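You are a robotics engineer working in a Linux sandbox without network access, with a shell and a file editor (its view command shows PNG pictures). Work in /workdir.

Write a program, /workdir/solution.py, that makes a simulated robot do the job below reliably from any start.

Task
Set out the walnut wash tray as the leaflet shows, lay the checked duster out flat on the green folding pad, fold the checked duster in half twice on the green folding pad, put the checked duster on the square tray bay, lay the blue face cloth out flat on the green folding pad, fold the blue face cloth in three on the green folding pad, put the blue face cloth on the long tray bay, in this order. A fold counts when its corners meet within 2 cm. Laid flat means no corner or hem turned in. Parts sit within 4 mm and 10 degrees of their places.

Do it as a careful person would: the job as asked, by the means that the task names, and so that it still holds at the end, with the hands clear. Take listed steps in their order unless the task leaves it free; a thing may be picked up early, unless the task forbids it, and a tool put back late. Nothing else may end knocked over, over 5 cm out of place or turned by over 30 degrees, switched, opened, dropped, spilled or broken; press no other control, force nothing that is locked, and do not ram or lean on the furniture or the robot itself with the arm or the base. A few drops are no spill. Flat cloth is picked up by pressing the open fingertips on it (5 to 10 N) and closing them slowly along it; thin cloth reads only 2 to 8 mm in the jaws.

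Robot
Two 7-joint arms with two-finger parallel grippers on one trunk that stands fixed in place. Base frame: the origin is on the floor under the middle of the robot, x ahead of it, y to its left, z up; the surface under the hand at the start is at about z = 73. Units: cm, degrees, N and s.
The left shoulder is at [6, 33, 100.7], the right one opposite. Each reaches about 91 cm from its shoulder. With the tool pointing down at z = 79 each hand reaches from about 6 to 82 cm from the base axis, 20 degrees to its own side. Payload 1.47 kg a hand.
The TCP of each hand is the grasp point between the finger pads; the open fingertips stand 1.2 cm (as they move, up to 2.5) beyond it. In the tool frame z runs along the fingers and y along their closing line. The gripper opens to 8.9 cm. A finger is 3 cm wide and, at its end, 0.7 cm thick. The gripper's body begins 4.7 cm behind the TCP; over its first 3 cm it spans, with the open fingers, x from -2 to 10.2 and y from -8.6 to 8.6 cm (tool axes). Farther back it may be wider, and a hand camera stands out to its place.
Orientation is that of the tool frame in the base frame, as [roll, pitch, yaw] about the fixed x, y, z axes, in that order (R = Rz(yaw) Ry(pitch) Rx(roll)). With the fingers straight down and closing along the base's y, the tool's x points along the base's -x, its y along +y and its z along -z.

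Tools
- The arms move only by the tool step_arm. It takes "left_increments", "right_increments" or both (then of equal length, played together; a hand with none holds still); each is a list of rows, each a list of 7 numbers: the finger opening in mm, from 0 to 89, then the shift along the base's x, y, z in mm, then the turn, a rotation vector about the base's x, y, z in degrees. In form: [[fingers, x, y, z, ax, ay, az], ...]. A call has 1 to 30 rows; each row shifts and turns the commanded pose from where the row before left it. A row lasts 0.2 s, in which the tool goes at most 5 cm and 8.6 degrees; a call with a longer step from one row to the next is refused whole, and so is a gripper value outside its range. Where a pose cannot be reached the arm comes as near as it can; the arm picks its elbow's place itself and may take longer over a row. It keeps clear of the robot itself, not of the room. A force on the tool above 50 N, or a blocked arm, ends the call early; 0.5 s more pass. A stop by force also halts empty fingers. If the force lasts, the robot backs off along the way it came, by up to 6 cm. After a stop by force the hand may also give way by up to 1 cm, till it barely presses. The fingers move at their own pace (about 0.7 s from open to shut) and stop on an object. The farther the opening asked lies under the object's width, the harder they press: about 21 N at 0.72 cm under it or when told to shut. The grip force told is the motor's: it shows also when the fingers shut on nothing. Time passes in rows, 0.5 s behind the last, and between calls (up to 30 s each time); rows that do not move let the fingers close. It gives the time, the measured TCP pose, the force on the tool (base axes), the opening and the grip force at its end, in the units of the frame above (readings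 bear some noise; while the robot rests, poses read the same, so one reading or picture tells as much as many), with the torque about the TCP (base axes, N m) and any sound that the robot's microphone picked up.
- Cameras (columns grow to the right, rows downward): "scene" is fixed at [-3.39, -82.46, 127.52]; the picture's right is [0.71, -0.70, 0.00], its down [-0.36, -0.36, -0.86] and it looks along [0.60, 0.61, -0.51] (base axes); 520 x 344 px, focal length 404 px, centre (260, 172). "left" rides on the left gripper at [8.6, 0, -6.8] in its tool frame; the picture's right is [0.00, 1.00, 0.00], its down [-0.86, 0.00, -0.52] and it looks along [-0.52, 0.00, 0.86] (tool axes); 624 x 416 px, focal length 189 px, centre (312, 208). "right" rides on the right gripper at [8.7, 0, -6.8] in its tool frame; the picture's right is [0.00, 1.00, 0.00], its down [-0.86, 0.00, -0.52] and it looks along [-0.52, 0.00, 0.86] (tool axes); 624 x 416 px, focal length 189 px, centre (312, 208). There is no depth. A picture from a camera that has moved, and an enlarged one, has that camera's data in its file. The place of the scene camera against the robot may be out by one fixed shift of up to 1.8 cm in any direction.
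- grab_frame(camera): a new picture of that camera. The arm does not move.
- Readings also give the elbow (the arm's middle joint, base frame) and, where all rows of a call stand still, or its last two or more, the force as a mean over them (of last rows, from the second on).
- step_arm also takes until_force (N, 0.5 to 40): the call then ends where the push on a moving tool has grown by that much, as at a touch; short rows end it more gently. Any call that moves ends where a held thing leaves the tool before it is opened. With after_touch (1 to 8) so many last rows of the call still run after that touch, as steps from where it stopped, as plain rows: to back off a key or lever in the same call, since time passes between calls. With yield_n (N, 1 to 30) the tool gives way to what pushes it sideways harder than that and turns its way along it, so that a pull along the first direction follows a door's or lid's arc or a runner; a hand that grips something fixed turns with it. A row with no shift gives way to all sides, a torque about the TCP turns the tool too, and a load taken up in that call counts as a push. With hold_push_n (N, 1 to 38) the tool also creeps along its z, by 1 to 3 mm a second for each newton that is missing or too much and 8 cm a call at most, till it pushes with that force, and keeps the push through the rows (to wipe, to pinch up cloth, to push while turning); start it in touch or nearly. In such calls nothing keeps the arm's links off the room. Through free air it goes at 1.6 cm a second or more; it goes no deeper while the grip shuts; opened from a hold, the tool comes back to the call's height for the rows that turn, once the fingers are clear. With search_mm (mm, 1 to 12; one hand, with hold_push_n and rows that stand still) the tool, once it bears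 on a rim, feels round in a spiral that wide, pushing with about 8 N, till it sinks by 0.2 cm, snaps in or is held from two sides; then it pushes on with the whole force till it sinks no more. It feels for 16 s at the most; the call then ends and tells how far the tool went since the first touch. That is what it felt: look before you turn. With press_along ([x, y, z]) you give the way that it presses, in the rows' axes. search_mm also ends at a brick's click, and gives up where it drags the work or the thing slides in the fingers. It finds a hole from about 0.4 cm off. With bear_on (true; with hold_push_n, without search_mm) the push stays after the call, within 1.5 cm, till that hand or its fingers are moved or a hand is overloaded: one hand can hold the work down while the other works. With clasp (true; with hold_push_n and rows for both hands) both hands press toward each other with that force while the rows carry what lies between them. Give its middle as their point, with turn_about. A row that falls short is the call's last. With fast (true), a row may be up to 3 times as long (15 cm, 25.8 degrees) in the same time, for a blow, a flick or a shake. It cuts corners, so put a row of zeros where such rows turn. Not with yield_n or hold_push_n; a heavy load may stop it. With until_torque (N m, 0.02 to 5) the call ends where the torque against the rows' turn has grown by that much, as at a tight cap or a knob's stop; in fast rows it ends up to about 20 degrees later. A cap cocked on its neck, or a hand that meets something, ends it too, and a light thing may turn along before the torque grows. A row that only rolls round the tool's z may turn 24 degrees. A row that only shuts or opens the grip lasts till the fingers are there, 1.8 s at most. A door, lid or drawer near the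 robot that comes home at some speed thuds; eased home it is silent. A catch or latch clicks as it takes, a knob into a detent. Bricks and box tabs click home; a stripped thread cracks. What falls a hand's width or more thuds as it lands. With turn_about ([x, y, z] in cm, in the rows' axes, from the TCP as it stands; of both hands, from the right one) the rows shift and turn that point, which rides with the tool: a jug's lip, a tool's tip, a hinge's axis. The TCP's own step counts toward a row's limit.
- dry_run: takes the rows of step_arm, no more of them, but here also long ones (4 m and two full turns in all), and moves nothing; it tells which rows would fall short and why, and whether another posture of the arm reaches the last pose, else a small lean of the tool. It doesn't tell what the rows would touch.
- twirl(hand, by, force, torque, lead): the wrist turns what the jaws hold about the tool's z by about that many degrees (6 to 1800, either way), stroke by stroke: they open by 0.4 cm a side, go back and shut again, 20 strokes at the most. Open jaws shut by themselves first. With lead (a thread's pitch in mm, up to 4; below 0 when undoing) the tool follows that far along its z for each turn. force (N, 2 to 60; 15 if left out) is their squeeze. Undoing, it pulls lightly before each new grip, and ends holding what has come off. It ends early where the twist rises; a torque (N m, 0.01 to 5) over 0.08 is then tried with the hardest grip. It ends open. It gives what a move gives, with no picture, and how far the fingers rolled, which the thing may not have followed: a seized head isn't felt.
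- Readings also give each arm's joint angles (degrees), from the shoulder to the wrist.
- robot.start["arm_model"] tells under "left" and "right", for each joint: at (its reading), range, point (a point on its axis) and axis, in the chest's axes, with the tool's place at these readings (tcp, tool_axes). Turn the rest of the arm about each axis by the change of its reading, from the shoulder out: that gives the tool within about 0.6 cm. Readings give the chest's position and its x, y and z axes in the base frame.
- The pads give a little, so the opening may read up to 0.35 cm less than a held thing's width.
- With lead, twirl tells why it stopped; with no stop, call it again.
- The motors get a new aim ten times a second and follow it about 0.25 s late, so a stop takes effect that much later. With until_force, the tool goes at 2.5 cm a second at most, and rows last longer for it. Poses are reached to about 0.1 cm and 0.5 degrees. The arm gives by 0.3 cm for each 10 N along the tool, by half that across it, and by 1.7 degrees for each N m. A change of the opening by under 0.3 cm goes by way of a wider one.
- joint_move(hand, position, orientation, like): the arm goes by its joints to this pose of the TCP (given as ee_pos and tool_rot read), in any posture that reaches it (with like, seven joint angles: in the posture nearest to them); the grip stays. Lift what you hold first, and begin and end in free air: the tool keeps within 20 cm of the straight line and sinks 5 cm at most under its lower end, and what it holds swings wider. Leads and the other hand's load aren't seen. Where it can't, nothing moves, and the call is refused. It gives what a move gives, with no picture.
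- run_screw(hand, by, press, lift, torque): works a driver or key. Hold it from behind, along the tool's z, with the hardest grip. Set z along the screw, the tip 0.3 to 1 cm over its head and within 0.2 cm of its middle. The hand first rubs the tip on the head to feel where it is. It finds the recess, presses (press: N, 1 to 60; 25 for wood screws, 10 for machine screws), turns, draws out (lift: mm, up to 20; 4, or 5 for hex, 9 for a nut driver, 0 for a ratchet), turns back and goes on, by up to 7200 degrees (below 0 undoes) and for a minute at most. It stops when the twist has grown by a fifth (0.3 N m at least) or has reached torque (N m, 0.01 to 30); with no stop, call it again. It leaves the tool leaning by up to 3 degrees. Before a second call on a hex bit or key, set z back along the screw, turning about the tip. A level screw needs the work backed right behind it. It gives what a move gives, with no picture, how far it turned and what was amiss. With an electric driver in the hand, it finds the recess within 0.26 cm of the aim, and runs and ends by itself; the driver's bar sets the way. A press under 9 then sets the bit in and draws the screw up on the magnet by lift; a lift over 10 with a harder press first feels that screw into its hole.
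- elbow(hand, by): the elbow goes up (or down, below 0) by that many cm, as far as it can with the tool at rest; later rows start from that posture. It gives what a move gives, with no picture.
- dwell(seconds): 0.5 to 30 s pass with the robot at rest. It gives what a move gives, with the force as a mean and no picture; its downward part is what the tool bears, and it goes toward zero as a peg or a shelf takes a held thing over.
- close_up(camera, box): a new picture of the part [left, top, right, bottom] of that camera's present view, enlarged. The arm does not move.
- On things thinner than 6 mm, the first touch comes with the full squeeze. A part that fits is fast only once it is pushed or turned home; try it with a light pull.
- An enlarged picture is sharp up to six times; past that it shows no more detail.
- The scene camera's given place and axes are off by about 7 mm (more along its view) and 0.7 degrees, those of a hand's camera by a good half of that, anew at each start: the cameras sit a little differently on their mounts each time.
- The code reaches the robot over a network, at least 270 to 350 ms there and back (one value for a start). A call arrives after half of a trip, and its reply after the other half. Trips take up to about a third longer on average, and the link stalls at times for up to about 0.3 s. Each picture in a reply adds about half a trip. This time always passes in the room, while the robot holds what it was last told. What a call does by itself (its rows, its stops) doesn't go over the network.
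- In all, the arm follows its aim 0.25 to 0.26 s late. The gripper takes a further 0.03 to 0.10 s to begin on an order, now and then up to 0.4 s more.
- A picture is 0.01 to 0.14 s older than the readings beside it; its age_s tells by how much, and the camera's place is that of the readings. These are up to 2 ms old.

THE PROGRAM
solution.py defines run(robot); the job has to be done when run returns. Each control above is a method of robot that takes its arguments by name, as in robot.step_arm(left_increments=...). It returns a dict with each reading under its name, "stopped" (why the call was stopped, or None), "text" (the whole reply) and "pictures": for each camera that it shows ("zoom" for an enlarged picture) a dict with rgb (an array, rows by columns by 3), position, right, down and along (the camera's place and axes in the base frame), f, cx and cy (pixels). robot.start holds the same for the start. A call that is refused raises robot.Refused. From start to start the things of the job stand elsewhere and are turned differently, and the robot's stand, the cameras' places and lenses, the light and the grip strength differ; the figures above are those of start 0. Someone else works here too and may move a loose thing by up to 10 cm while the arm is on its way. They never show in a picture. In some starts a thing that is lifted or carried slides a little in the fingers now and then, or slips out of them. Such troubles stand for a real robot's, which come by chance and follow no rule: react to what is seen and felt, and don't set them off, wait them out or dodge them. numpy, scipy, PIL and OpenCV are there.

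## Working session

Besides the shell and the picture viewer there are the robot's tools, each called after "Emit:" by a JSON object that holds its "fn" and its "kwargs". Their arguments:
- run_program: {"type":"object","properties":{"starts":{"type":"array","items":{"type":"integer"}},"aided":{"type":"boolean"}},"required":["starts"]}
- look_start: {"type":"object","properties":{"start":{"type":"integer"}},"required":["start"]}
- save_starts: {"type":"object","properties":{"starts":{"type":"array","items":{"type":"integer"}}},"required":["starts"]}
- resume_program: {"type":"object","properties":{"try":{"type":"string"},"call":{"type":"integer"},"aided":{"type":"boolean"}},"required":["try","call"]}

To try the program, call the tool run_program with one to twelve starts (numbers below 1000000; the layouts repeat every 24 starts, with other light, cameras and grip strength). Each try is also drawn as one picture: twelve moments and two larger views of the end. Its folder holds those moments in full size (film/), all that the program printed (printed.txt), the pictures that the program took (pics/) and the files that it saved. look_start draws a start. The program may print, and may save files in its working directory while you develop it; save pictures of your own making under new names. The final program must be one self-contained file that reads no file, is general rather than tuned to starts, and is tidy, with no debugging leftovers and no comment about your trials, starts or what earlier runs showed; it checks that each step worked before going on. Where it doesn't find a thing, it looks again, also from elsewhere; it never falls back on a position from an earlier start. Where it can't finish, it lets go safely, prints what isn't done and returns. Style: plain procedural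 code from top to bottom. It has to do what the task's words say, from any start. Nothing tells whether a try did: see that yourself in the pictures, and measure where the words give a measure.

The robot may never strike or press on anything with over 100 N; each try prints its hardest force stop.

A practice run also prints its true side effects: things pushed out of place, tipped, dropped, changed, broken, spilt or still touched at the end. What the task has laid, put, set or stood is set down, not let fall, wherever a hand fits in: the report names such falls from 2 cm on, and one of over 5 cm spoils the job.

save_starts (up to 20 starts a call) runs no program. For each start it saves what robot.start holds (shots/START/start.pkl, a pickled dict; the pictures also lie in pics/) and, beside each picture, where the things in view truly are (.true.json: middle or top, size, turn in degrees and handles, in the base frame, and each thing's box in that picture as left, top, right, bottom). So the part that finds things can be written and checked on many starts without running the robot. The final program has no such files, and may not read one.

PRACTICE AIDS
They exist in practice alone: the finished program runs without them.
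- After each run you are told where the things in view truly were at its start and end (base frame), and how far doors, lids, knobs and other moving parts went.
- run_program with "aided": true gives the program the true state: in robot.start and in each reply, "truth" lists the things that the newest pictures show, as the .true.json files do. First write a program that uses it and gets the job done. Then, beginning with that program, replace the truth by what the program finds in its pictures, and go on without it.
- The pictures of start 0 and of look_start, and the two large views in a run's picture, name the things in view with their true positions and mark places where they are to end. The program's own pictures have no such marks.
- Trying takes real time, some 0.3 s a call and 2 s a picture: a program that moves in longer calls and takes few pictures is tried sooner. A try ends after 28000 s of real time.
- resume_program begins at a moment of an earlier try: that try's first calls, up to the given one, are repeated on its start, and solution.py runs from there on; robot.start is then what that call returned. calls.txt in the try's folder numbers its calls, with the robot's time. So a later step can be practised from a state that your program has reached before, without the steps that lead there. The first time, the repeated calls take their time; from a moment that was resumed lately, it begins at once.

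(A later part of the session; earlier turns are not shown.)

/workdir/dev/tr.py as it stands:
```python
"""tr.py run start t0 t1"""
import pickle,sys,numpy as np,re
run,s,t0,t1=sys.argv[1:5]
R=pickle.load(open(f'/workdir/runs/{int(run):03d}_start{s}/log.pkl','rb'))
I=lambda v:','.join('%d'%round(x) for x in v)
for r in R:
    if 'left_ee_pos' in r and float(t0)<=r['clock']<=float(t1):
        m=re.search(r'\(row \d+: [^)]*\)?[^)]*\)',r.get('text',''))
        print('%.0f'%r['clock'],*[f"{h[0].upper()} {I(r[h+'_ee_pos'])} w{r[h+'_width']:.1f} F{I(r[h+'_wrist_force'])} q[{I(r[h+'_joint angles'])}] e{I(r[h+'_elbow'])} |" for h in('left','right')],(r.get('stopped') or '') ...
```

View /workdir/dev/m.png

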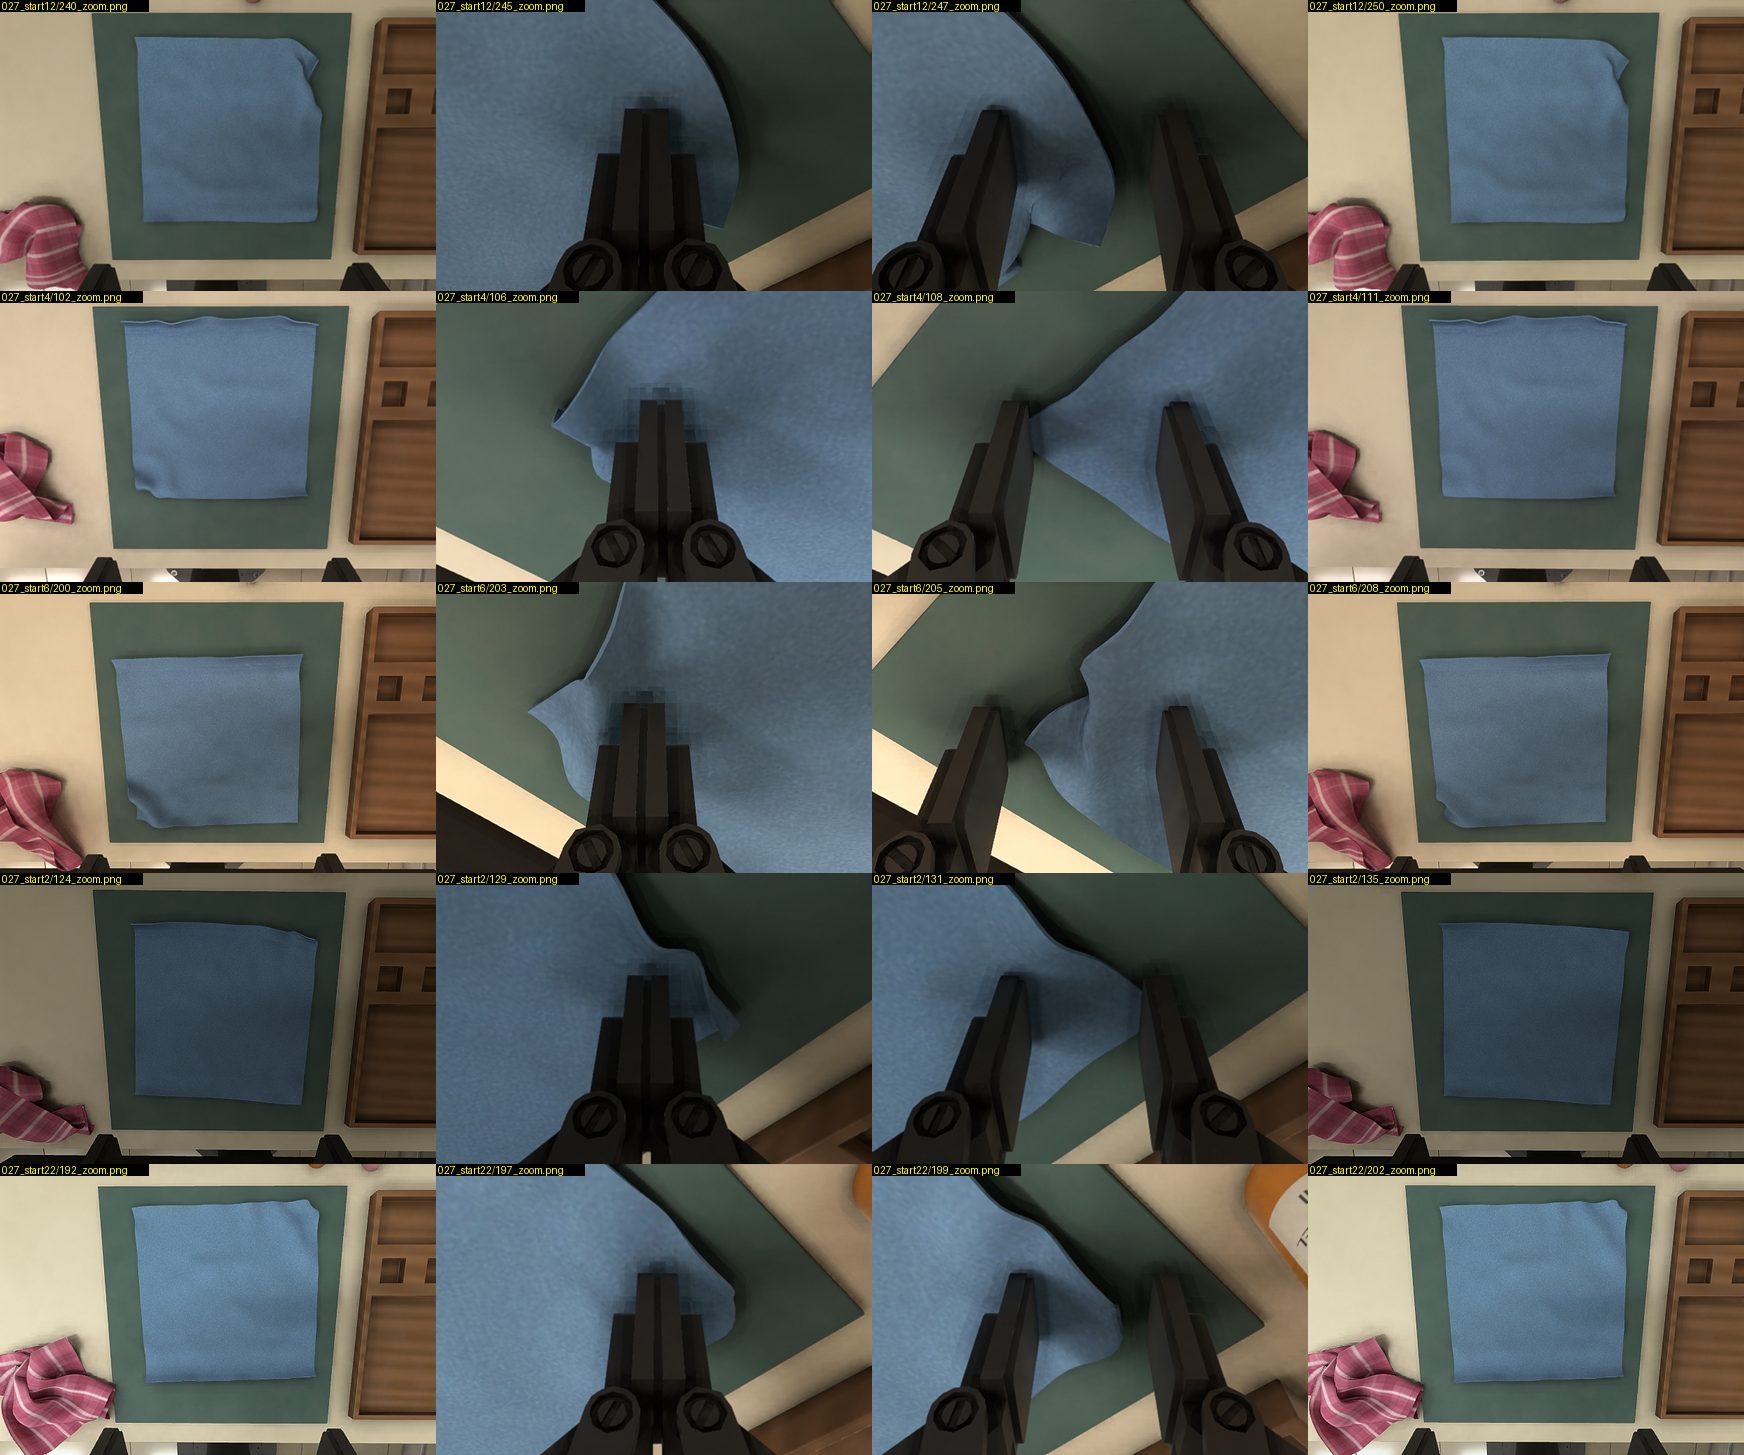

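```bash
cd /workdir; python3 dev/tr.py 027 9 257 272 | cut -c1-230; python3 dev/tr.py 027 11 596 606 | cut -c1-230; tail -3 runs/027_start9/log.txt | cut -c1-900
```

```text
258 L 33,-6,102 w8.8 F0,0,0 q[22,-10,39,120,-13,58,67] e4,30,130 | R 35,-39,104 w8.9 F0,-1,0 q[6,-36,-13,136,-8,80,86] e-7,-36,127 |  
261 L 30,4,93 w4.5 F0,-1,0 q[11,-19,37,139,13,57,129] e0,31,130 | R 30,-18,93 w4.5 F0,0,0 q[18,-35,13,154,8,61,115] e-6,-36,128 |  
264 L 30,4,77 w4.5 F0,1,0 q[8,9,40,148,-13,25,150] e14,28,129 | R 31,-18,77 w4.5 F0,0,-1 q[15,-7,19,166,6,21,116] e7,-31,130 |  
268 L 32,4,76 w0.2 F0,1,1 q[9,12,36,146,-17,25,150] e16,28,128 | R 33,-18,76 w0.2 F-4,-1,12 q[12,-2,18,162,2,20,118] e10,-31,131 | stopped in row 17 (right hand): the forc 
269 L 32,4,76 w0.2 F1,0,0 q[9,12,36,146,-17,25,151] e16,28,128 | R 33,-18,76 w0.2 F-1,0,3 q[12,-2,18,162,2,20,118] e10,-31,130 |  
271 L 32,4,76 w3.5 F0,-1,0 q[9,12,36,146,-17,25,150] e16,28,128 | R 33,-18,76 w3.5 F-1,0,0 q[12,-2,18,162,2,20,118] e10,-31,130 |  
596 L 33,8,102 w8.9 F0,-1,1 q[9,-41,35,143,11,57,34] e-10,33,126 | R 36,-24,104 w8.9 F0,0,0 q[4,-34,9,135,5,78,100] e-6,-33,128 |  
601 L 55,16,93 w6.0 F0,0,0 q[-16,14,38,110,-10,60,94] e17,33,128 | R 36,-24,104 w8.9 F0,1,0 q[4,-34,9,135,5,78,100] e-6,-33,128 |  
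603 L 55,16,77 w6.0 F-1,-1,3 q[-11,29,31,117,-23,39,102] e25,34,124 | R 36,-24,104 w8.9 F0,0,0 q[4,-34,9,135,5,78,100] e-6,-33,128 | stopped in row 6 (left hand): the force  
605 L 55,16,78 w3.6 F3,0,5 q[-11,29,31,117,-23,39,102] e24,34,124 | R 36,-24,104 w8.9 F0,0,0 q[4,-34,9,135,5,78,100] e-6,-33,128 |  
258s #23 RELAY
268s #23 TROUBLE stopped in row 17 (right hand): the force on the tool passed its limit at 50 N (the readings are from after the stop); the commanded pose is now the measured one ^^^^^^^^^^^^^^^^^^^^^^^^^^^^^^^^^^^^^^^^^^^^^^^^^^|  File "solution.py", line 230, in move|    raise Trouble(stopped)|<run_path>.Trouble: stopped in row 17 (right hand): the force on the tool passed its limit at 50 N (the readings are from after the stop); the commanded pose is now the measured one|
278s #23 [end] rt=604 L[35.21, 26.56, 104.32] w8.91 R[35.29, -39.59, 103.85] w8.88
```

```bash
cd /workdir; wc -l src/*.py; cat src/a_base.py
```

```text
   459 src/a_base.py
   556 src/b_tray.py
   732 src/c_cloth.py
    86 src/d_job.py
   116 src/x_exp1.py
    16 src/x_exp10.py
    53 src/x_exp11.py
    50 src/x_exp12.py
    39 src/x_exp2.py
    39 src/x_exp3.py
    48 src/x_exp4.py
    44 src/x_exp5.py
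    54 src/x_exp6.py
    48 src/x_exp7.py
    56 src/x_exp8.py
    44 src/x_exp9.py
     8 src/x_grip.py
    23 src/x_head.py
    25 src/x_noise.py
    11 src/x_tray.py
    18 src/y_dev.py
  2525 total
import itertools
import math
import re
from collections import namedtuple
import time, pickle  # DEV

import cv2
import numpy as np
from scipy.ndimage import gaussian_filter1d, map_coordinates
from scipy.optimize import least_squares
from scipy.spatial.transform import Rotation

# Lengths are in cm, angles in degrees, jaw openings in mm.
HANDS = ('left', 'right')
SIDE = {'left': 1, 'right': -1}
OTHER = {'left': 'right', 'right': 'left'}
OUTWARD = {'left': 270, 'right': 90}        # yaw at which a hand's camera is on its outer side
FINGERS_DOWN = np.diag([-1.0, 1.0, -1.0])
CAMERA_PLACE = np.array([8.6, 0.0, -6.8])   # in the tool frame
TIP = 2.5                                   # the fingertips stand this far beyond the TCP
SHORTEST, LONGEST = 19.0, 62.5              # the arm's stretch from shoulder to wrist
TABLE_Z = 73.0
PAD_Z = 73.3
PAD_HALF = 17.0
PAD_COLOUR = np.array([72.0, 88.0, 80.0])   # every picture is balanced so that the pad has this colour
UP = np.array([0.0, 0.0, 1.0])
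AHEAD, LEFT = np.eye(2)

state = {}


class Trouble(Exception):
    """A step did not work."""


def log(*a):  # DEV
    open('log.txt', 'a').write(f"{state['reading']['clock']:.0f}s #{state['npic']} " + ' '.join(str(np.round(x, 2).tolist()) if isinstance(x, (np.ndarray, float)) else str(x) for x in a) + '\n')  # DEV
def tell(tag):  # DEV
    r = state['reading']; log(f"[{tag}] rt={time.time()-state['t0']:.0f} L{r['left_ee_pos']} w{r['left_width']} R{r['right_ee_pos']} w{r['right_width']}")  # DEV
def truth(name):  # DEV
    t = state.get('truth', {}).get(name); return np.array([*t['centre'], t['yaw'], t['tilt']]) if t and 'centre' in t else np.zeros(5)  # DEV
# ---------------------------------------------------------------- geometry

def unit(v):
    return np.asarray(v, float) / max(np.linalg.norm(v), 1e-9)


def norm(v):
    return float(np.linalg.norm(v))


def cross(a, b):
    return a[..., 0] * b[..., 1] - a[..., 1] * b[..., 0]


def left_of(v):
    return np.array([-v[1], v[0]])


def heading(v):
    return math.degrees(math.atan2(v[1], v[0]))


def direction(angle):
    return np.array([math.cos(math.radians(angle)), math.sin(math.radians(angle))])


def at(xy, z):
    return np.array([xy[0], xy[1], z], float)


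def nearest_turn(angle, to, period):
    return to + (angle - to + period / 2) % period - period / 2


# ---------------------------------------------------------------- moving the arms
# An attitude is (yaw, lean x, lean y): the tool is turned by the yaw, which is counted on
# through the wrist's range, and its fingertips are then swung towards the lean's direction.

def tool_axes(attitude):
    lean = Rotation.from_rotvec([attitude[2], -attitude[1], 0], degrees=True)
    return (lean * Rotation.from_euler('z', attitude[0], degrees=True)).as_matrix() @ FINGERS_DOWN


def keep(reply):
    if 'left_ee_pos' in reply:
        state['reading'] = reply
    state['replies'].append({k: v for k, v in reply.items() if k != 'pictures'})  # DEV
    state.setdefault('truth', {}).update({t['name']: t for t in reply.get('truth') or []})  # DEV
    state['npic'] += len(reply.get('pictures') or {})  # DEV
    return reply


def place(hand):
    return np.array(state['reading'][hand + '_ee_pos'], float)


def axes(hand):
    return Rotation.from_euler('xyz', state['reading'][hand + '_tool_rot'], degrees=True).as_matrix()


def jaws(hand):
    return state['reading'][hand + '_width']


def bearing(hand, point):
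    return heading(np.asarray(point)[:2] - state['shoulder'][hand][:2])


def attitude_of(hand):
    """The measured attitude, with the yaw that the wrist's last joint tells."""
    fingers = axes(hand)[:, 2]
    lean = unit(fingers[:2]) * math.degrees(math.acos(np.clip(-fingers[2], -1, 1)))
    turned = Rotation.from_rotvec([-lean[1], lean[0], 0], degrees=True).as_matrix() @ axes(hand) @ FINGERS_DOWN
    wrist = bearing(hand, place(hand)) + 180 + SIDE[hand] * state['reading'][hand + '_joint angles'][6]
    return np.array([nearest_turn(heading(turned[:, 0]), wrist, 360), *lean])


def begin(robot):
    state.clear()
    state.update(robot=robot, reading=robot.start)
    state.update(t0=time.time(), replies=[], npic=0); keep(robot.start)  # DEV
    model, chest = robot.start['arm_model'], np.array(robot.start['chest position'])
    state['shoulder'] = {hand: chest + model[hand]['point'][0] for hand in HANDS}
    state['attitude'] = {hand: attitude_of(hand) for hand in HANDS}
    state['grip'] = {hand: 89 for hand in HANDS}
    state['aim'] = {hand: place(hand) for hand in HANDS}
    state['mount'] = {hand: np.zeros(7) for hand in HANDS}
    state['gain'] = {hand: np.ones(3) for hand in HANDS}


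def stretch(hand, point, attitude):
    """How far the wrist is from the shoulder."""
    fingers = tool_axes(attitude)[:, 2]
    wrist = np.asarray(point) - 24.7 * fingers - state['shoulder'][hand]
    along = wrist @ fingers
    return math.hypot(along, norm(wrist - along * fingers) - 7.6)


def in_reach(hand, point, attitude):
    return SHORTEST < stretch(hand, point, attitude) < LONGEST


def in_range(hand, point, yaw):
    """Whether the wrist can be turned to the yaw there."""
    return abs(yaw - bearing(hand, point) - 180) < 165


def leaned_to_reach(hand, point, attitude):
    """The attitude, leaned away from the shoulder or towards it as far as the point needs."""
    away = np.r_[0, direction(bearing(hand, point))] * (1 if stretch(hand, point, attitude) > 40 else -1)
    for lean in range(0, 80, 2):
        if in_reach(hand, point, attitude + lean * away):
            return attitude + lean * away
    return attitude


def goal(point=None, yaw=None, lean=None, grip=None):
    """Where a hand is to go; what is left out stays as it is."""
    return point, yaw, lean, grip


def waypoints(legs, hands):
    """One pose and opening for each row. A leg maps hands to goals, and may give
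    'step' (cm a row), 'rows' (the least number) and 'ease' (the jaws move along with the rows)."""
    now = {h: np.r_[aim(h), state['attitude'][h], state['grip'][h]] for h in hands}
    points = []
    for leg in legs:
        ends, count = {}, leg.get('rows', 1)
        for h in hands:
            end = now[h].copy()
            for part, value in zip((slice(0, 3), 3, slice(4, 6), 6), leg.get(h, goal())):
                if value is not None:
                    end[part] = value
            end[3:6] = leaned_to_reach(h, end[:3], end[3:6])
            turn = norm(end[3:6] - now[h][3:6])
            count = max(count, math.ceil(norm(end[:3] - now[h][:3]) / leg.get('step', 4.5)), math.ceil(turn / 8))
            ends[h] = end
        for i in range(1, count + 1):
            points.append({h: now[h] + (ends[h] - now[h]) * i / count for h in hands})
            if not leg.get('ease'):
                for h in hands:
                    points[-1][h][6] = ends[h][6]
        now = ends
    return points


def aim(hand):
    """The commanded place, which the measured one scatters about by a millimetre."""
    off = state['aim'][hand] - place(hand)
    return place(hand) + 0.7 * off * (abs(off) < 0.25)


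def increments(points, hands):
    """The rows that lead through the waypoints, and the waypoint that each row belongs to."""
    now = {h: (aim(h), axes(h)) for h in hands}
    rows, owners = {h: [] for h in hands}, []
    for i, point in enumerate(points):
        steps = {}
        for h in hands:
            after = point[h][:3], tool_axes(point[h][3:6])
            turn = Rotation.from_matrix(after[1] @ now[h][1].T).as_rotvec(degrees=True)
            steps[h], now[h] = np.r_[10 * (after[0] - now[h][0]), turn], after
        parts = max(1, *(math.ceil(max(norm(s[:3]) / 49.5, norm(s[3:]) / 8.55)) for s in steps.values()))
        for h in hands:
            rows[h] += [[float(np.clip(point[h][6], 0, 89)), *(steps[h] / parts).tolist()]] * parts
        owners += [i] * parts
    return {h + '_increments': rows[h][:30] for h in hands}, owners[:31]


def move(*legs, **options):
    """Runs the legs. Returns True if a touch that was asked for ended them."""
    hands = [h for h in HANDS if any(h in leg for leg in legs)]
    points = waypoints(legs, hands)
    while points:
        rows, owners = increments(points, hands)
        reply = keep(state['robot'].step_arm(**rows, **options))
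        early = re.search(r'row (\d+)', reply['text'])
        done = min(int(early.group(1)) if early else 30, len(owners))
        last = points[owners[done - 1]]
        for h in hands:
            state['aim'][h], state['attitude'][h], state['grip'][h] = last[h][:3], last[h][3:6], last[h][6]
        stopped = reply['stopped']
        if early and not stopped: log('early', reply['text'][early.start():][:90].split('\n')[0])  # DEV
        if stopped and ('as was asked' in stopped or 'it sank' in stopped):
            return True
        if stopped and ('held' in state or 'left the tool' not in stopped):
            for h in hands:
                state['attitude'][h] = attitude_of(h)
            raise Trouble(stopped)
        points = points[owners[done - 1] + 1:] if early or done == len(owners) else points[owners[done]:]
    if 'hold_push_n' not in options:
        for h in hands:
            off = Rotation.from_matrix(axes(h) @ tool_axes(last[h][3:6]).T).magnitude()
            if norm(place(h) - last[h][:3]) > 2 or math.degrees(off) > 8:
                state['attitude'][h] = attitude_of(h)
                log('short', h, last[h], place(h), state['attitude'][h], state['reading'][h + '_joint angles'])  # DEV
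                raise Trouble('the %s hand did not get there' % h)
    return False


def tidy_posture(hand, slack=40):
    """Brings the elbow up over the line from shoulder to hand, if the arm can."""
    side, angle = SIDE[hand], bearing(hand, place(hand))
    joints = state['reading'][hand + '_joint angles']
    if abs(joints[2]) < slack and abs(joints[4]) < 90:
        return
    like = [-side * angle, 0, 0, 120, 0, 60, side * (state['attitude'][hand][0] - angle - 180)]
    try:
        keep(state['robot'].joint_move(hand=hand, position=place(hand).tolist(), like=[float(a) for a in like],
                                       orientation=list(state['reading'][hand + '_tool_rot'])))
    except state['robot'].Refused:
        return
    state['attitude'][hand] = attitude_of(hand)
    log('tidied', hand, joints, state['reading'][hand + '_joint angles'])  # DEV


def yaw_to_close_along(hand, point, closing, prefer):
    """The yaw, within the wrist's range, at which the jaws close along that direction."""
    middle = bearing(hand, point) + 180
    yaw = nearest_turn(heading(closing) + 90, prefer, 180)
    return yaw - 180 * np.sign(yaw - middle) if abs(yaw - middle) > 168 else yaw


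def park(hand):
    """A goal that keeps the hand high up and to its own side of the pad."""
    pad = state['pad']
    return goal([min(pad[0] - 5, 40), pad[1] + 33 * SIDE[hand], 104], OUTWARD[hand], (0, 0), 89)


# ---------------------------------------------------------------- cameras

def project(pic, points):
    d = np.asarray(points, float) - pic['position']
    depth = d @ pic['along']
    return np.stack([pic['cx'] + pic['f'] * (d @ pic['right']) / depth,
                     pic['cy'] + pic['f'] * (d @ pic['down']) / depth], -1)


def rays(pic, pixels):
    pixels = np.asarray(pixels, float)
    return pic['along'] + ((pixels[..., :1] - pic['cx']) * pic['right']
                           + (pixels[..., 1:] - pic['cy']) * pic['down']) / pic['f']


def on_plane(pic, pixels, z):
    d = rays(pic, pixels)
    return (pic['position'] + d * (z - pic['position'][2]) / d[..., 2:])[..., :2]


def triangulate(pics, pixels):
    a, b = np.zeros((3, 3)), np.zeros(3)
    for pic, pixel in zip(pics, pixels):
        d = unit(rays(pic, pixel))
        across = np.eye(3) - np.outer(d, d)
        a += across
        b += across @ pic['position']
    return np.linalg.solve(a, b)


def remounted(pic, mount):
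    """The picture with its camera shifted, turned and refocused by the mount's seven errors."""
    frame = np.stack([pic['right'], pic['down'], pic['along']], 1)
    right, down, along = (frame @ Rotation.from_rotvec(mount[3:6], degrees=True).as_matrix()).T
    return dict(pic, position=pic['position'] + frame @ mount[:3], right=right, down=down, along=along,
                f=pic['f'] * (1 + mount[6] / 100))


def develop(hand, pic):
    pic = dict(pic, **{key: np.array(pic[key], float) for key in ('position', 'right', 'down', 'along')})
    pic['rgb'] = (np.asarray(pic['rgb']) * state['gain'][hand]).astype(np.float32)
    return remounted(pic, state['mount'][hand])


def picture(hand):
    return develop(hand, keep(state['robot'].grab_frame(camera=hand))['pictures'][hand])


def close_up(hand, point, half):
    """An enlarged picture that takes in so many cm above and below the point."""
    frame = axes(hand)
    view = dict(position=place(hand) + frame @ CAMERA_PLACE, right=frame[:, 1], down=frame @ [-0.856, 0, -0.517],
                along=frame @ [-0.517, 0, 0.856], f=189.3, cx=312, cy=208)
    rows = min(half * view['f'] / ((np.asarray(point) - view['position']) @ view['along']), 207)
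    size = np.array([1.5 * rows, rows])
    middle = np.clip(project(view, point), size, [624, 416] - size)
    box = [int(v) for v in np.r_[middle - size, middle + size]]
    return develop(hand, keep(state['robot'].close_up(camera=hand, box=box))['pictures']['zoom'])


def viewpoint(point, height, yaw, tip=20):
    """A goal with the camera straight over the point; tip swings the fingers towards the camera's side."""
    lean = -tip * direction(yaw)
    return goal(np.asarray(point) + height * UP - tool_axes([yaw, *lean]) @ CAMERA_PLACE, yaw, lean, 89)


def sample(pic, image, points):
    """The image's values where the points appear; not a number outside the picture."""
    pixels = project(pic, points) - 0.5
    return map_coordinates(image, [pixels[..., 1], pixels[..., 0]], order=1, cval=np.nan)


def hues(pic, blur=0.8):
    """How much redder and how much bluer than green each pixel is (logarithms), and its green."""
    rgb = cv2.GaussianBlur(pic['rgb'], (0, 0), blur) + 2
    return np.log(rgb[..., 0] / rgb[..., 1]), np.log(rgb[..., 2] / rgb[..., 1]), rgb[..., 1]


def patches(mask, least):
    """The connected parts of the mask that have so many pixels, largest first."""
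    count, labels, stats, _ = cv2.connectedComponentsWithStats(mask.astype(np.uint8))
    order = 1 + np.argsort(-stats[1:, cv2.CC_STAT_AREA])
    return [labels == i for i in order if stats[i, cv2.CC_STAT_AREA] >= least]


def border(mask):
    lines = cv2.findContours(mask.astype(np.uint8), cv2.RETR_EXTERNAL, cv2.CHAIN_APPROX_NONE)[0]
    return max(lines, key=len)[:, 0] + 0.5


def all_pixels(pic):
    rows, columns = pic['rgb'].shape[:2]
    return np.stack(np.meshgrid(np.arange(columns), np.arange(rows)), -1) + 0.5


# ---------------------------------------------------------------- the pad, and the cameras' mounts

def rough_pad(pic):
    """Middle and turn of the dark green square in the picture, or None."""
    red, blue, green = hues(pic, 1.5)
    bright = (green > np.percentile(green, 70)) & (pic['rgb'].max(2) < 250)
    if not bright.any():
        return None
    red, blue, green = red - np.median(red[bright]), blue - np.median(blue[bright]), green / np.median(green[bright])
    for patch in patches((abs(red + 0.27) < 0.13) & (abs(blue - 0.05) < 0.1) & (green > 0.2) & (green < 0.7), 1500):
        middle, size, turn = cv2.minAreaRect(on_plane(pic, border(patch), PAD_Z).astype(np.float32))
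        if max(abs(size[0] - 2 * PAD_HALF), abs(size[1] - 2 * PAD_HALF)) < 4:
            return np.array([*middle, nearest_turn(turn, 0, 90)])
    return None


def pad_edges(pad):
    """Points along the pad's four edges, and their outward normals."""
    normals = np.repeat([direction(pad[2] + 90 * k) for k in range(4)], 40, 0)
    along = np.tile(np.linspace(-16, 16, 40), 4)[:, None]
    return pad[:2] + PAD_HALF * normals + along * normals[:, ::-1] * [-1, 1], normals


def pad_edge_pixels(pic, pad, reach):
    """Where the pad gives way to the table near each edge point, and at which points this is seen."""
    points, normals = pad_edges(pad)
    lines = points[:, None] + normals[:, None] * np.arange(-reach, reach, 0.04)[:, None]
    lines = np.dstack([lines, np.full(lines.shape[:2], PAD_Z)])
    red, green = sample(pic, pic['rgb'][..., 0], lines), sample(pic, pic['rgb'][..., 1], lines)
    inside, outside = red[:, :3].mean(1), red[:, -3:].mean(1)
    seen = np.nonzero((green[:, :3].mean(1) > 1.1 * inside) & (inside > 25) & (outside > 1.8 * inside)
                      & (green[:, -3:].mean(1) > 0.8 * outside))[0]
    half, red, pixels = (inside + outside)[seen] / 2, red[seen], project(pic, lines[seen])
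    row, i = np.arange(len(seen)), np.argmax(red > half[:, None], 1).clip(1)
    part = ((half - red[row, i - 1]) / np.maximum(red[row, i] - red[row, i - 1], 1e-3)).clip(0, 1)
    return pixels[row, i - 1] + (pixels[row, i] - pixels[row, i - 1]) * part[:, None], seen


def fit_mount(pics, pad):
    """The mount errors and the pad's place that best explain the pad's edges in the pictures."""
    fit = np.r_[np.zeros(7), pad, PAD_Z]
    for reach in (1.8, 0.9, 0.7):
        found = [pad_edge_pixels(remounted(pic, fit[:7]), fit[7:10], reach) for pic in pics]

        def misfit(x):
            points, normals = pad_edges(x[7:10])
            gaps = [((on_plane(remounted(pic, x[:7]), pixels, x[10]) - points[seen]) * normals[seen]).sum(1)
                    for pic, (pixels, seen) in zip(pics, found)]
            return np.r_[np.concatenate(gaps) / 0.03, x[:6] / 0.5, x[6] / 2, (x[10] - PAD_Z) / 0.1]

        result = least_squares(misfit, fit, loss='soft_l1')
        fit = result.x
    log('mount', fit, [len(s) for _, s in found], float(np.median(abs(result.fun)) * 0.03))  # DEV
    if min(len(seen) for _, seen in found) < 40 or np.median(abs(result.fun)) > 3:
        raise Trouble('the edges of the pad are not clear')
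    return fit[:7], fit[7:10]


def find_pad(hand):
    """Looks down on the table from several places until the pad shows."""
    for x, y in ((42, 0), (42, 15), (42, -15), (32, 0), (52, 0)):
        move({hand: viewpoint([x, y, PAD_Z], 38, OUTWARD[hand], 15)})
        pad = rough_pad(picture(hand))
        if pad is not None:
            return pad
    raise Trouble('the green pad was not found')


def calibrate(hand):
    """Balances the hand camera's colours on the pad, and finds its mount errors from three views of it."""
    pad, side, pics = state['pad'], SIDE[hand], []
    for shift, height, yaw, tip in (((0, 3 * side), 36, OUTWARD[hand], 15), ((8, 0), 25, 180, -5),
                                    ((0, -3 * side), 32, 360 - OUTWARD[hand], 30)):
        move({hand: viewpoint(at(pad[:2] + shift, PAD_Z), height, yaw, tip)})
        pics.append(picture(hand))
    grid = np.array([at(pad[:2] + [x, y], PAD_Z) for x in range(-10, 11, 2) for y in range(-10, 11, 2)])
    gain = PAD_COLOUR / [np.nanmedian(sample(pics[0], pics[0]['rgb'][..., k], grid)) for k in range(3)]
    pics = [dict(pic, rgb=(pic['rgb'] * gain).astype(np.float32)) for pic in pics]
    state['mount'][hand], state['pad'] = fit_mount(pics, pad)
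    state['gain'][hand] = gain


def get_ready():
    """Finds the pad and calibrates both hand cameras on it."""
    move({h: goal([38, 38 * SIDE[h], 104], lean=(0, 0), grip=89) for h in HANDS})
    move({h: goal(yaw=OUTWARD[h]) for h in HANDS})
    for hand in HANDS:
        tidy_posture(hand)
    state['pad'] = find_pad('left')
    for hand in HANDS:
        calibrate(hand)
        move({hand: park(hand)})
```

```bash
cd /workdir; cat src/d_job.py; cat src/y_dev.py; cat dev/build.sh; cat dev/ed.py
```

```text
# ---------------------------------------------------------------- the job

# heap: where from the pad it is looked for first; shortest, longest: bounds of the folded cloth's four sides, in rising order.
Folding = namedtuple('Folding', 'heap fold put bay shortest longest least_area')
FOLDINGS = {
    DUSTER: Folding((2, 26), fold_in_four, draw_into_square_bay, SQUARE_BAY, [13.0] * 4, [15.2] * 4, 183),
    FACE_CLOTH: Folding((14, 30), fold_in_three, sling_into_long_bay, LONG_BAY, [7.3, 7.3, 23, 23], [9.2, 9.2, 27, 27], 190),
}


def untidiness(cloth, line):
    """By how many cm the outline is worse than that of a folded cloth whose corners meet."""
    folding, quad = FOLDINGS[cloth], quadrangle(line)
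    sides = np.sort(side_lengths(quad))
    return max(*(folding.shortest - sides), *(sides - folding.longest), corner_gaps(line, quad).max() - 1.3,
               (folding.least_area - area(line)) / 20)


def overhang(line, bay):
    local = placed(np.r_[0, 0, -state['tray'][2]], line - state['tray'][:2])
    return max((bay[::2] - local).max(), (local - bay[1::2]).max())


def fold_and_put_away(cloth):
    """Lays the cloth flat, folds it and puts it on its bay, and begins again when one of these comes out badly.
    Returns what is amiss in the end, or None."""
    folding, look = FOLDINGS[cloth], FOLDINGS[cloth].heap
    state['begun'] = state['reading']['clock']
    for allowance in itertools.count(0, 0.2):
        line = lay_flat(cloth, find_cloth(cloth, look))
        look = 0, 0
        try:
            log('FOLD', cloth)  # DEV
            folding.fold(cloth, line)
            line = find_cloth(cloth)
            log('FOLDED', float(untidiness(cloth, line))); scene(at(line.mean(0), 74), 9 if cloth == DUSTER else 11)  # DEV
            if untidiness(cloth, line) > allowance and time_used() < 1:
                continue
            find_tray()
            short = folding.put(cloth, line) or 0
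            look = bay_middle(folding.bay) - state['pad'][:2]
            line = look_at(cloth, bay_middle(folding.bay), 74.2, 16)
            if line is None:
                raise Trouble('the %s is not seen on its bay' % cloth)
            untidy, outside = untidiness(cloth, line), overhang(line, folding.bay) - 1
            log('PUT', float(untidy), float(outside), float(short)); move({'right': park('right')}); scene(at(line.mean(0), 74.5), 9 if cloth == DUSTER else 11)  # DEV
            if max(untidy - 0.3, outside - short) < allowance or time_used() > 1:
                return 'the corners of the %s do not meet' % cloth if untidy > 1 else 'the %s sticks out of its bay' % cloth if outside > 1 else None
        except Trouble as trouble:
            log('TROUBLE', trouble)  # DEV
            put_down_anyhow()


def check_tray():
    """Looks whether the parts are still in their places, and sets back any that is not."""
    state.update(heaps=[], loose=[name for name in PARTS if name != DISH])
    find_tray()
    seen = survey('right', placed(state['tray'], (9, 7)), 100)[1]
    log('check', [(name.split()[0], name in seen and (state['parts'][name][:2] - placed(state['tray'], PARTS[name].place)).round(1).tolist()) for name in state['loose']])  # DEV
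    for name in list(state['loose']):
        if name not in seen or norm(state['parts'][name][:2] - placed(state['tray'], PARTS[name].place)) > 0.6:
            set_out_part(name)


def run(robot):
    begin(robot)
    to_do = ['the wash tray', *FOLDINGS]
    try:
        get_ready()
        set_out_tray()
        to_do.pop(0)
        tell('tray')  # DEV
        for cloth in FOLDINGS:
            amiss = fold_and_put_away(cloth)
            if amiss:
                print('Not done:', amiss)
            to_do.pop(0)
        check_tray()
    except (Trouble, robot.Refused) as trouble:
        print('Stopped:', trouble, '- not done:', ', '.join(to_do or ['the last check of the tray']))
    except Exception:  # DEV
        import traceback; log(traceback.format_exc()[-900:])  # DEV
    lift_clear(HANDS)
    tell('end'); pickle.dump(state['replies'], open('log.pkl', 'wb'))  # DEV


def peek(hands=('left',)):
    for h in hands: close_up(h, place(h)+2*axes(h)[:,2], 4.5)


def view(half=15):
    """test only: the scene camera's view of the low hands"""
    pic=state['robot'].start['pictures']['scene']; pic={k:np.array(v,float) for k,v in pic.items() if k in('position','right','down','along','f','cx','cy')}
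    low=[place(h) for h in HANDS if state['grip'][h]<5] or [place('right')]
    p=np.mean(low,0); p[2]=(p[2]+73)/2; c=project(pic,p); r=half*pic['f']/((p-pic['position'])@pic['along']); sz=np.array([1.5*r,r]); c=np.clip(c,sz,[520,344]-sz)
    keep(state['robot'].close_up(camera='scene',box=[int(v) for v in np.r_[c-sz,c+sz]]))


def scene(p,half):
    pic=state['robot'].start['pictures']['scene']; pic={k:np.array(v,float) for k,v in pic.items() if k in('position','right','down','along','f','cx','cy')}
    c=project(pic,p); r=half*pic['f']/((p-pic['position'])@pic['along']); sz=np.array([1.5*r,r]); c=np.clip(c,sz,[520,344]-sz)
    keep(state['robot'].close_up(camera='scene',box=[int(v) for v in np.r_[c-sz,c+sz]]))
cd /workdir; cat src/a_base.py src/b_tray.py src/c_cloth.py src/d_job.py src/y_dev.py > solution.py; python3 dev/undef.py
class Ed:
    def __init__(s,p): s.p='/workdir/src/'+p; s.s=open(s.p).read()
    def rep(s,a,b):
        assert s.s.count(a)==1,(a,s.s.count(a)); s.s=s.s.replace(a,b)
    def fn(s,name,new):
        """replace a whole top-level function"""
        i=s.s.index('def '+name+'('); j=s.s.find('\n\n\n',i); j=len(s.s.rstrip('\n')) if j<0 else j
        if new: s.s=s.s[:i]+new.strip('\n')+s.s[j:]
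        else: s.s=s.s[:i]+s.s[j+3:]
    def save(s): open(s.p,'w').write(s.s)
```

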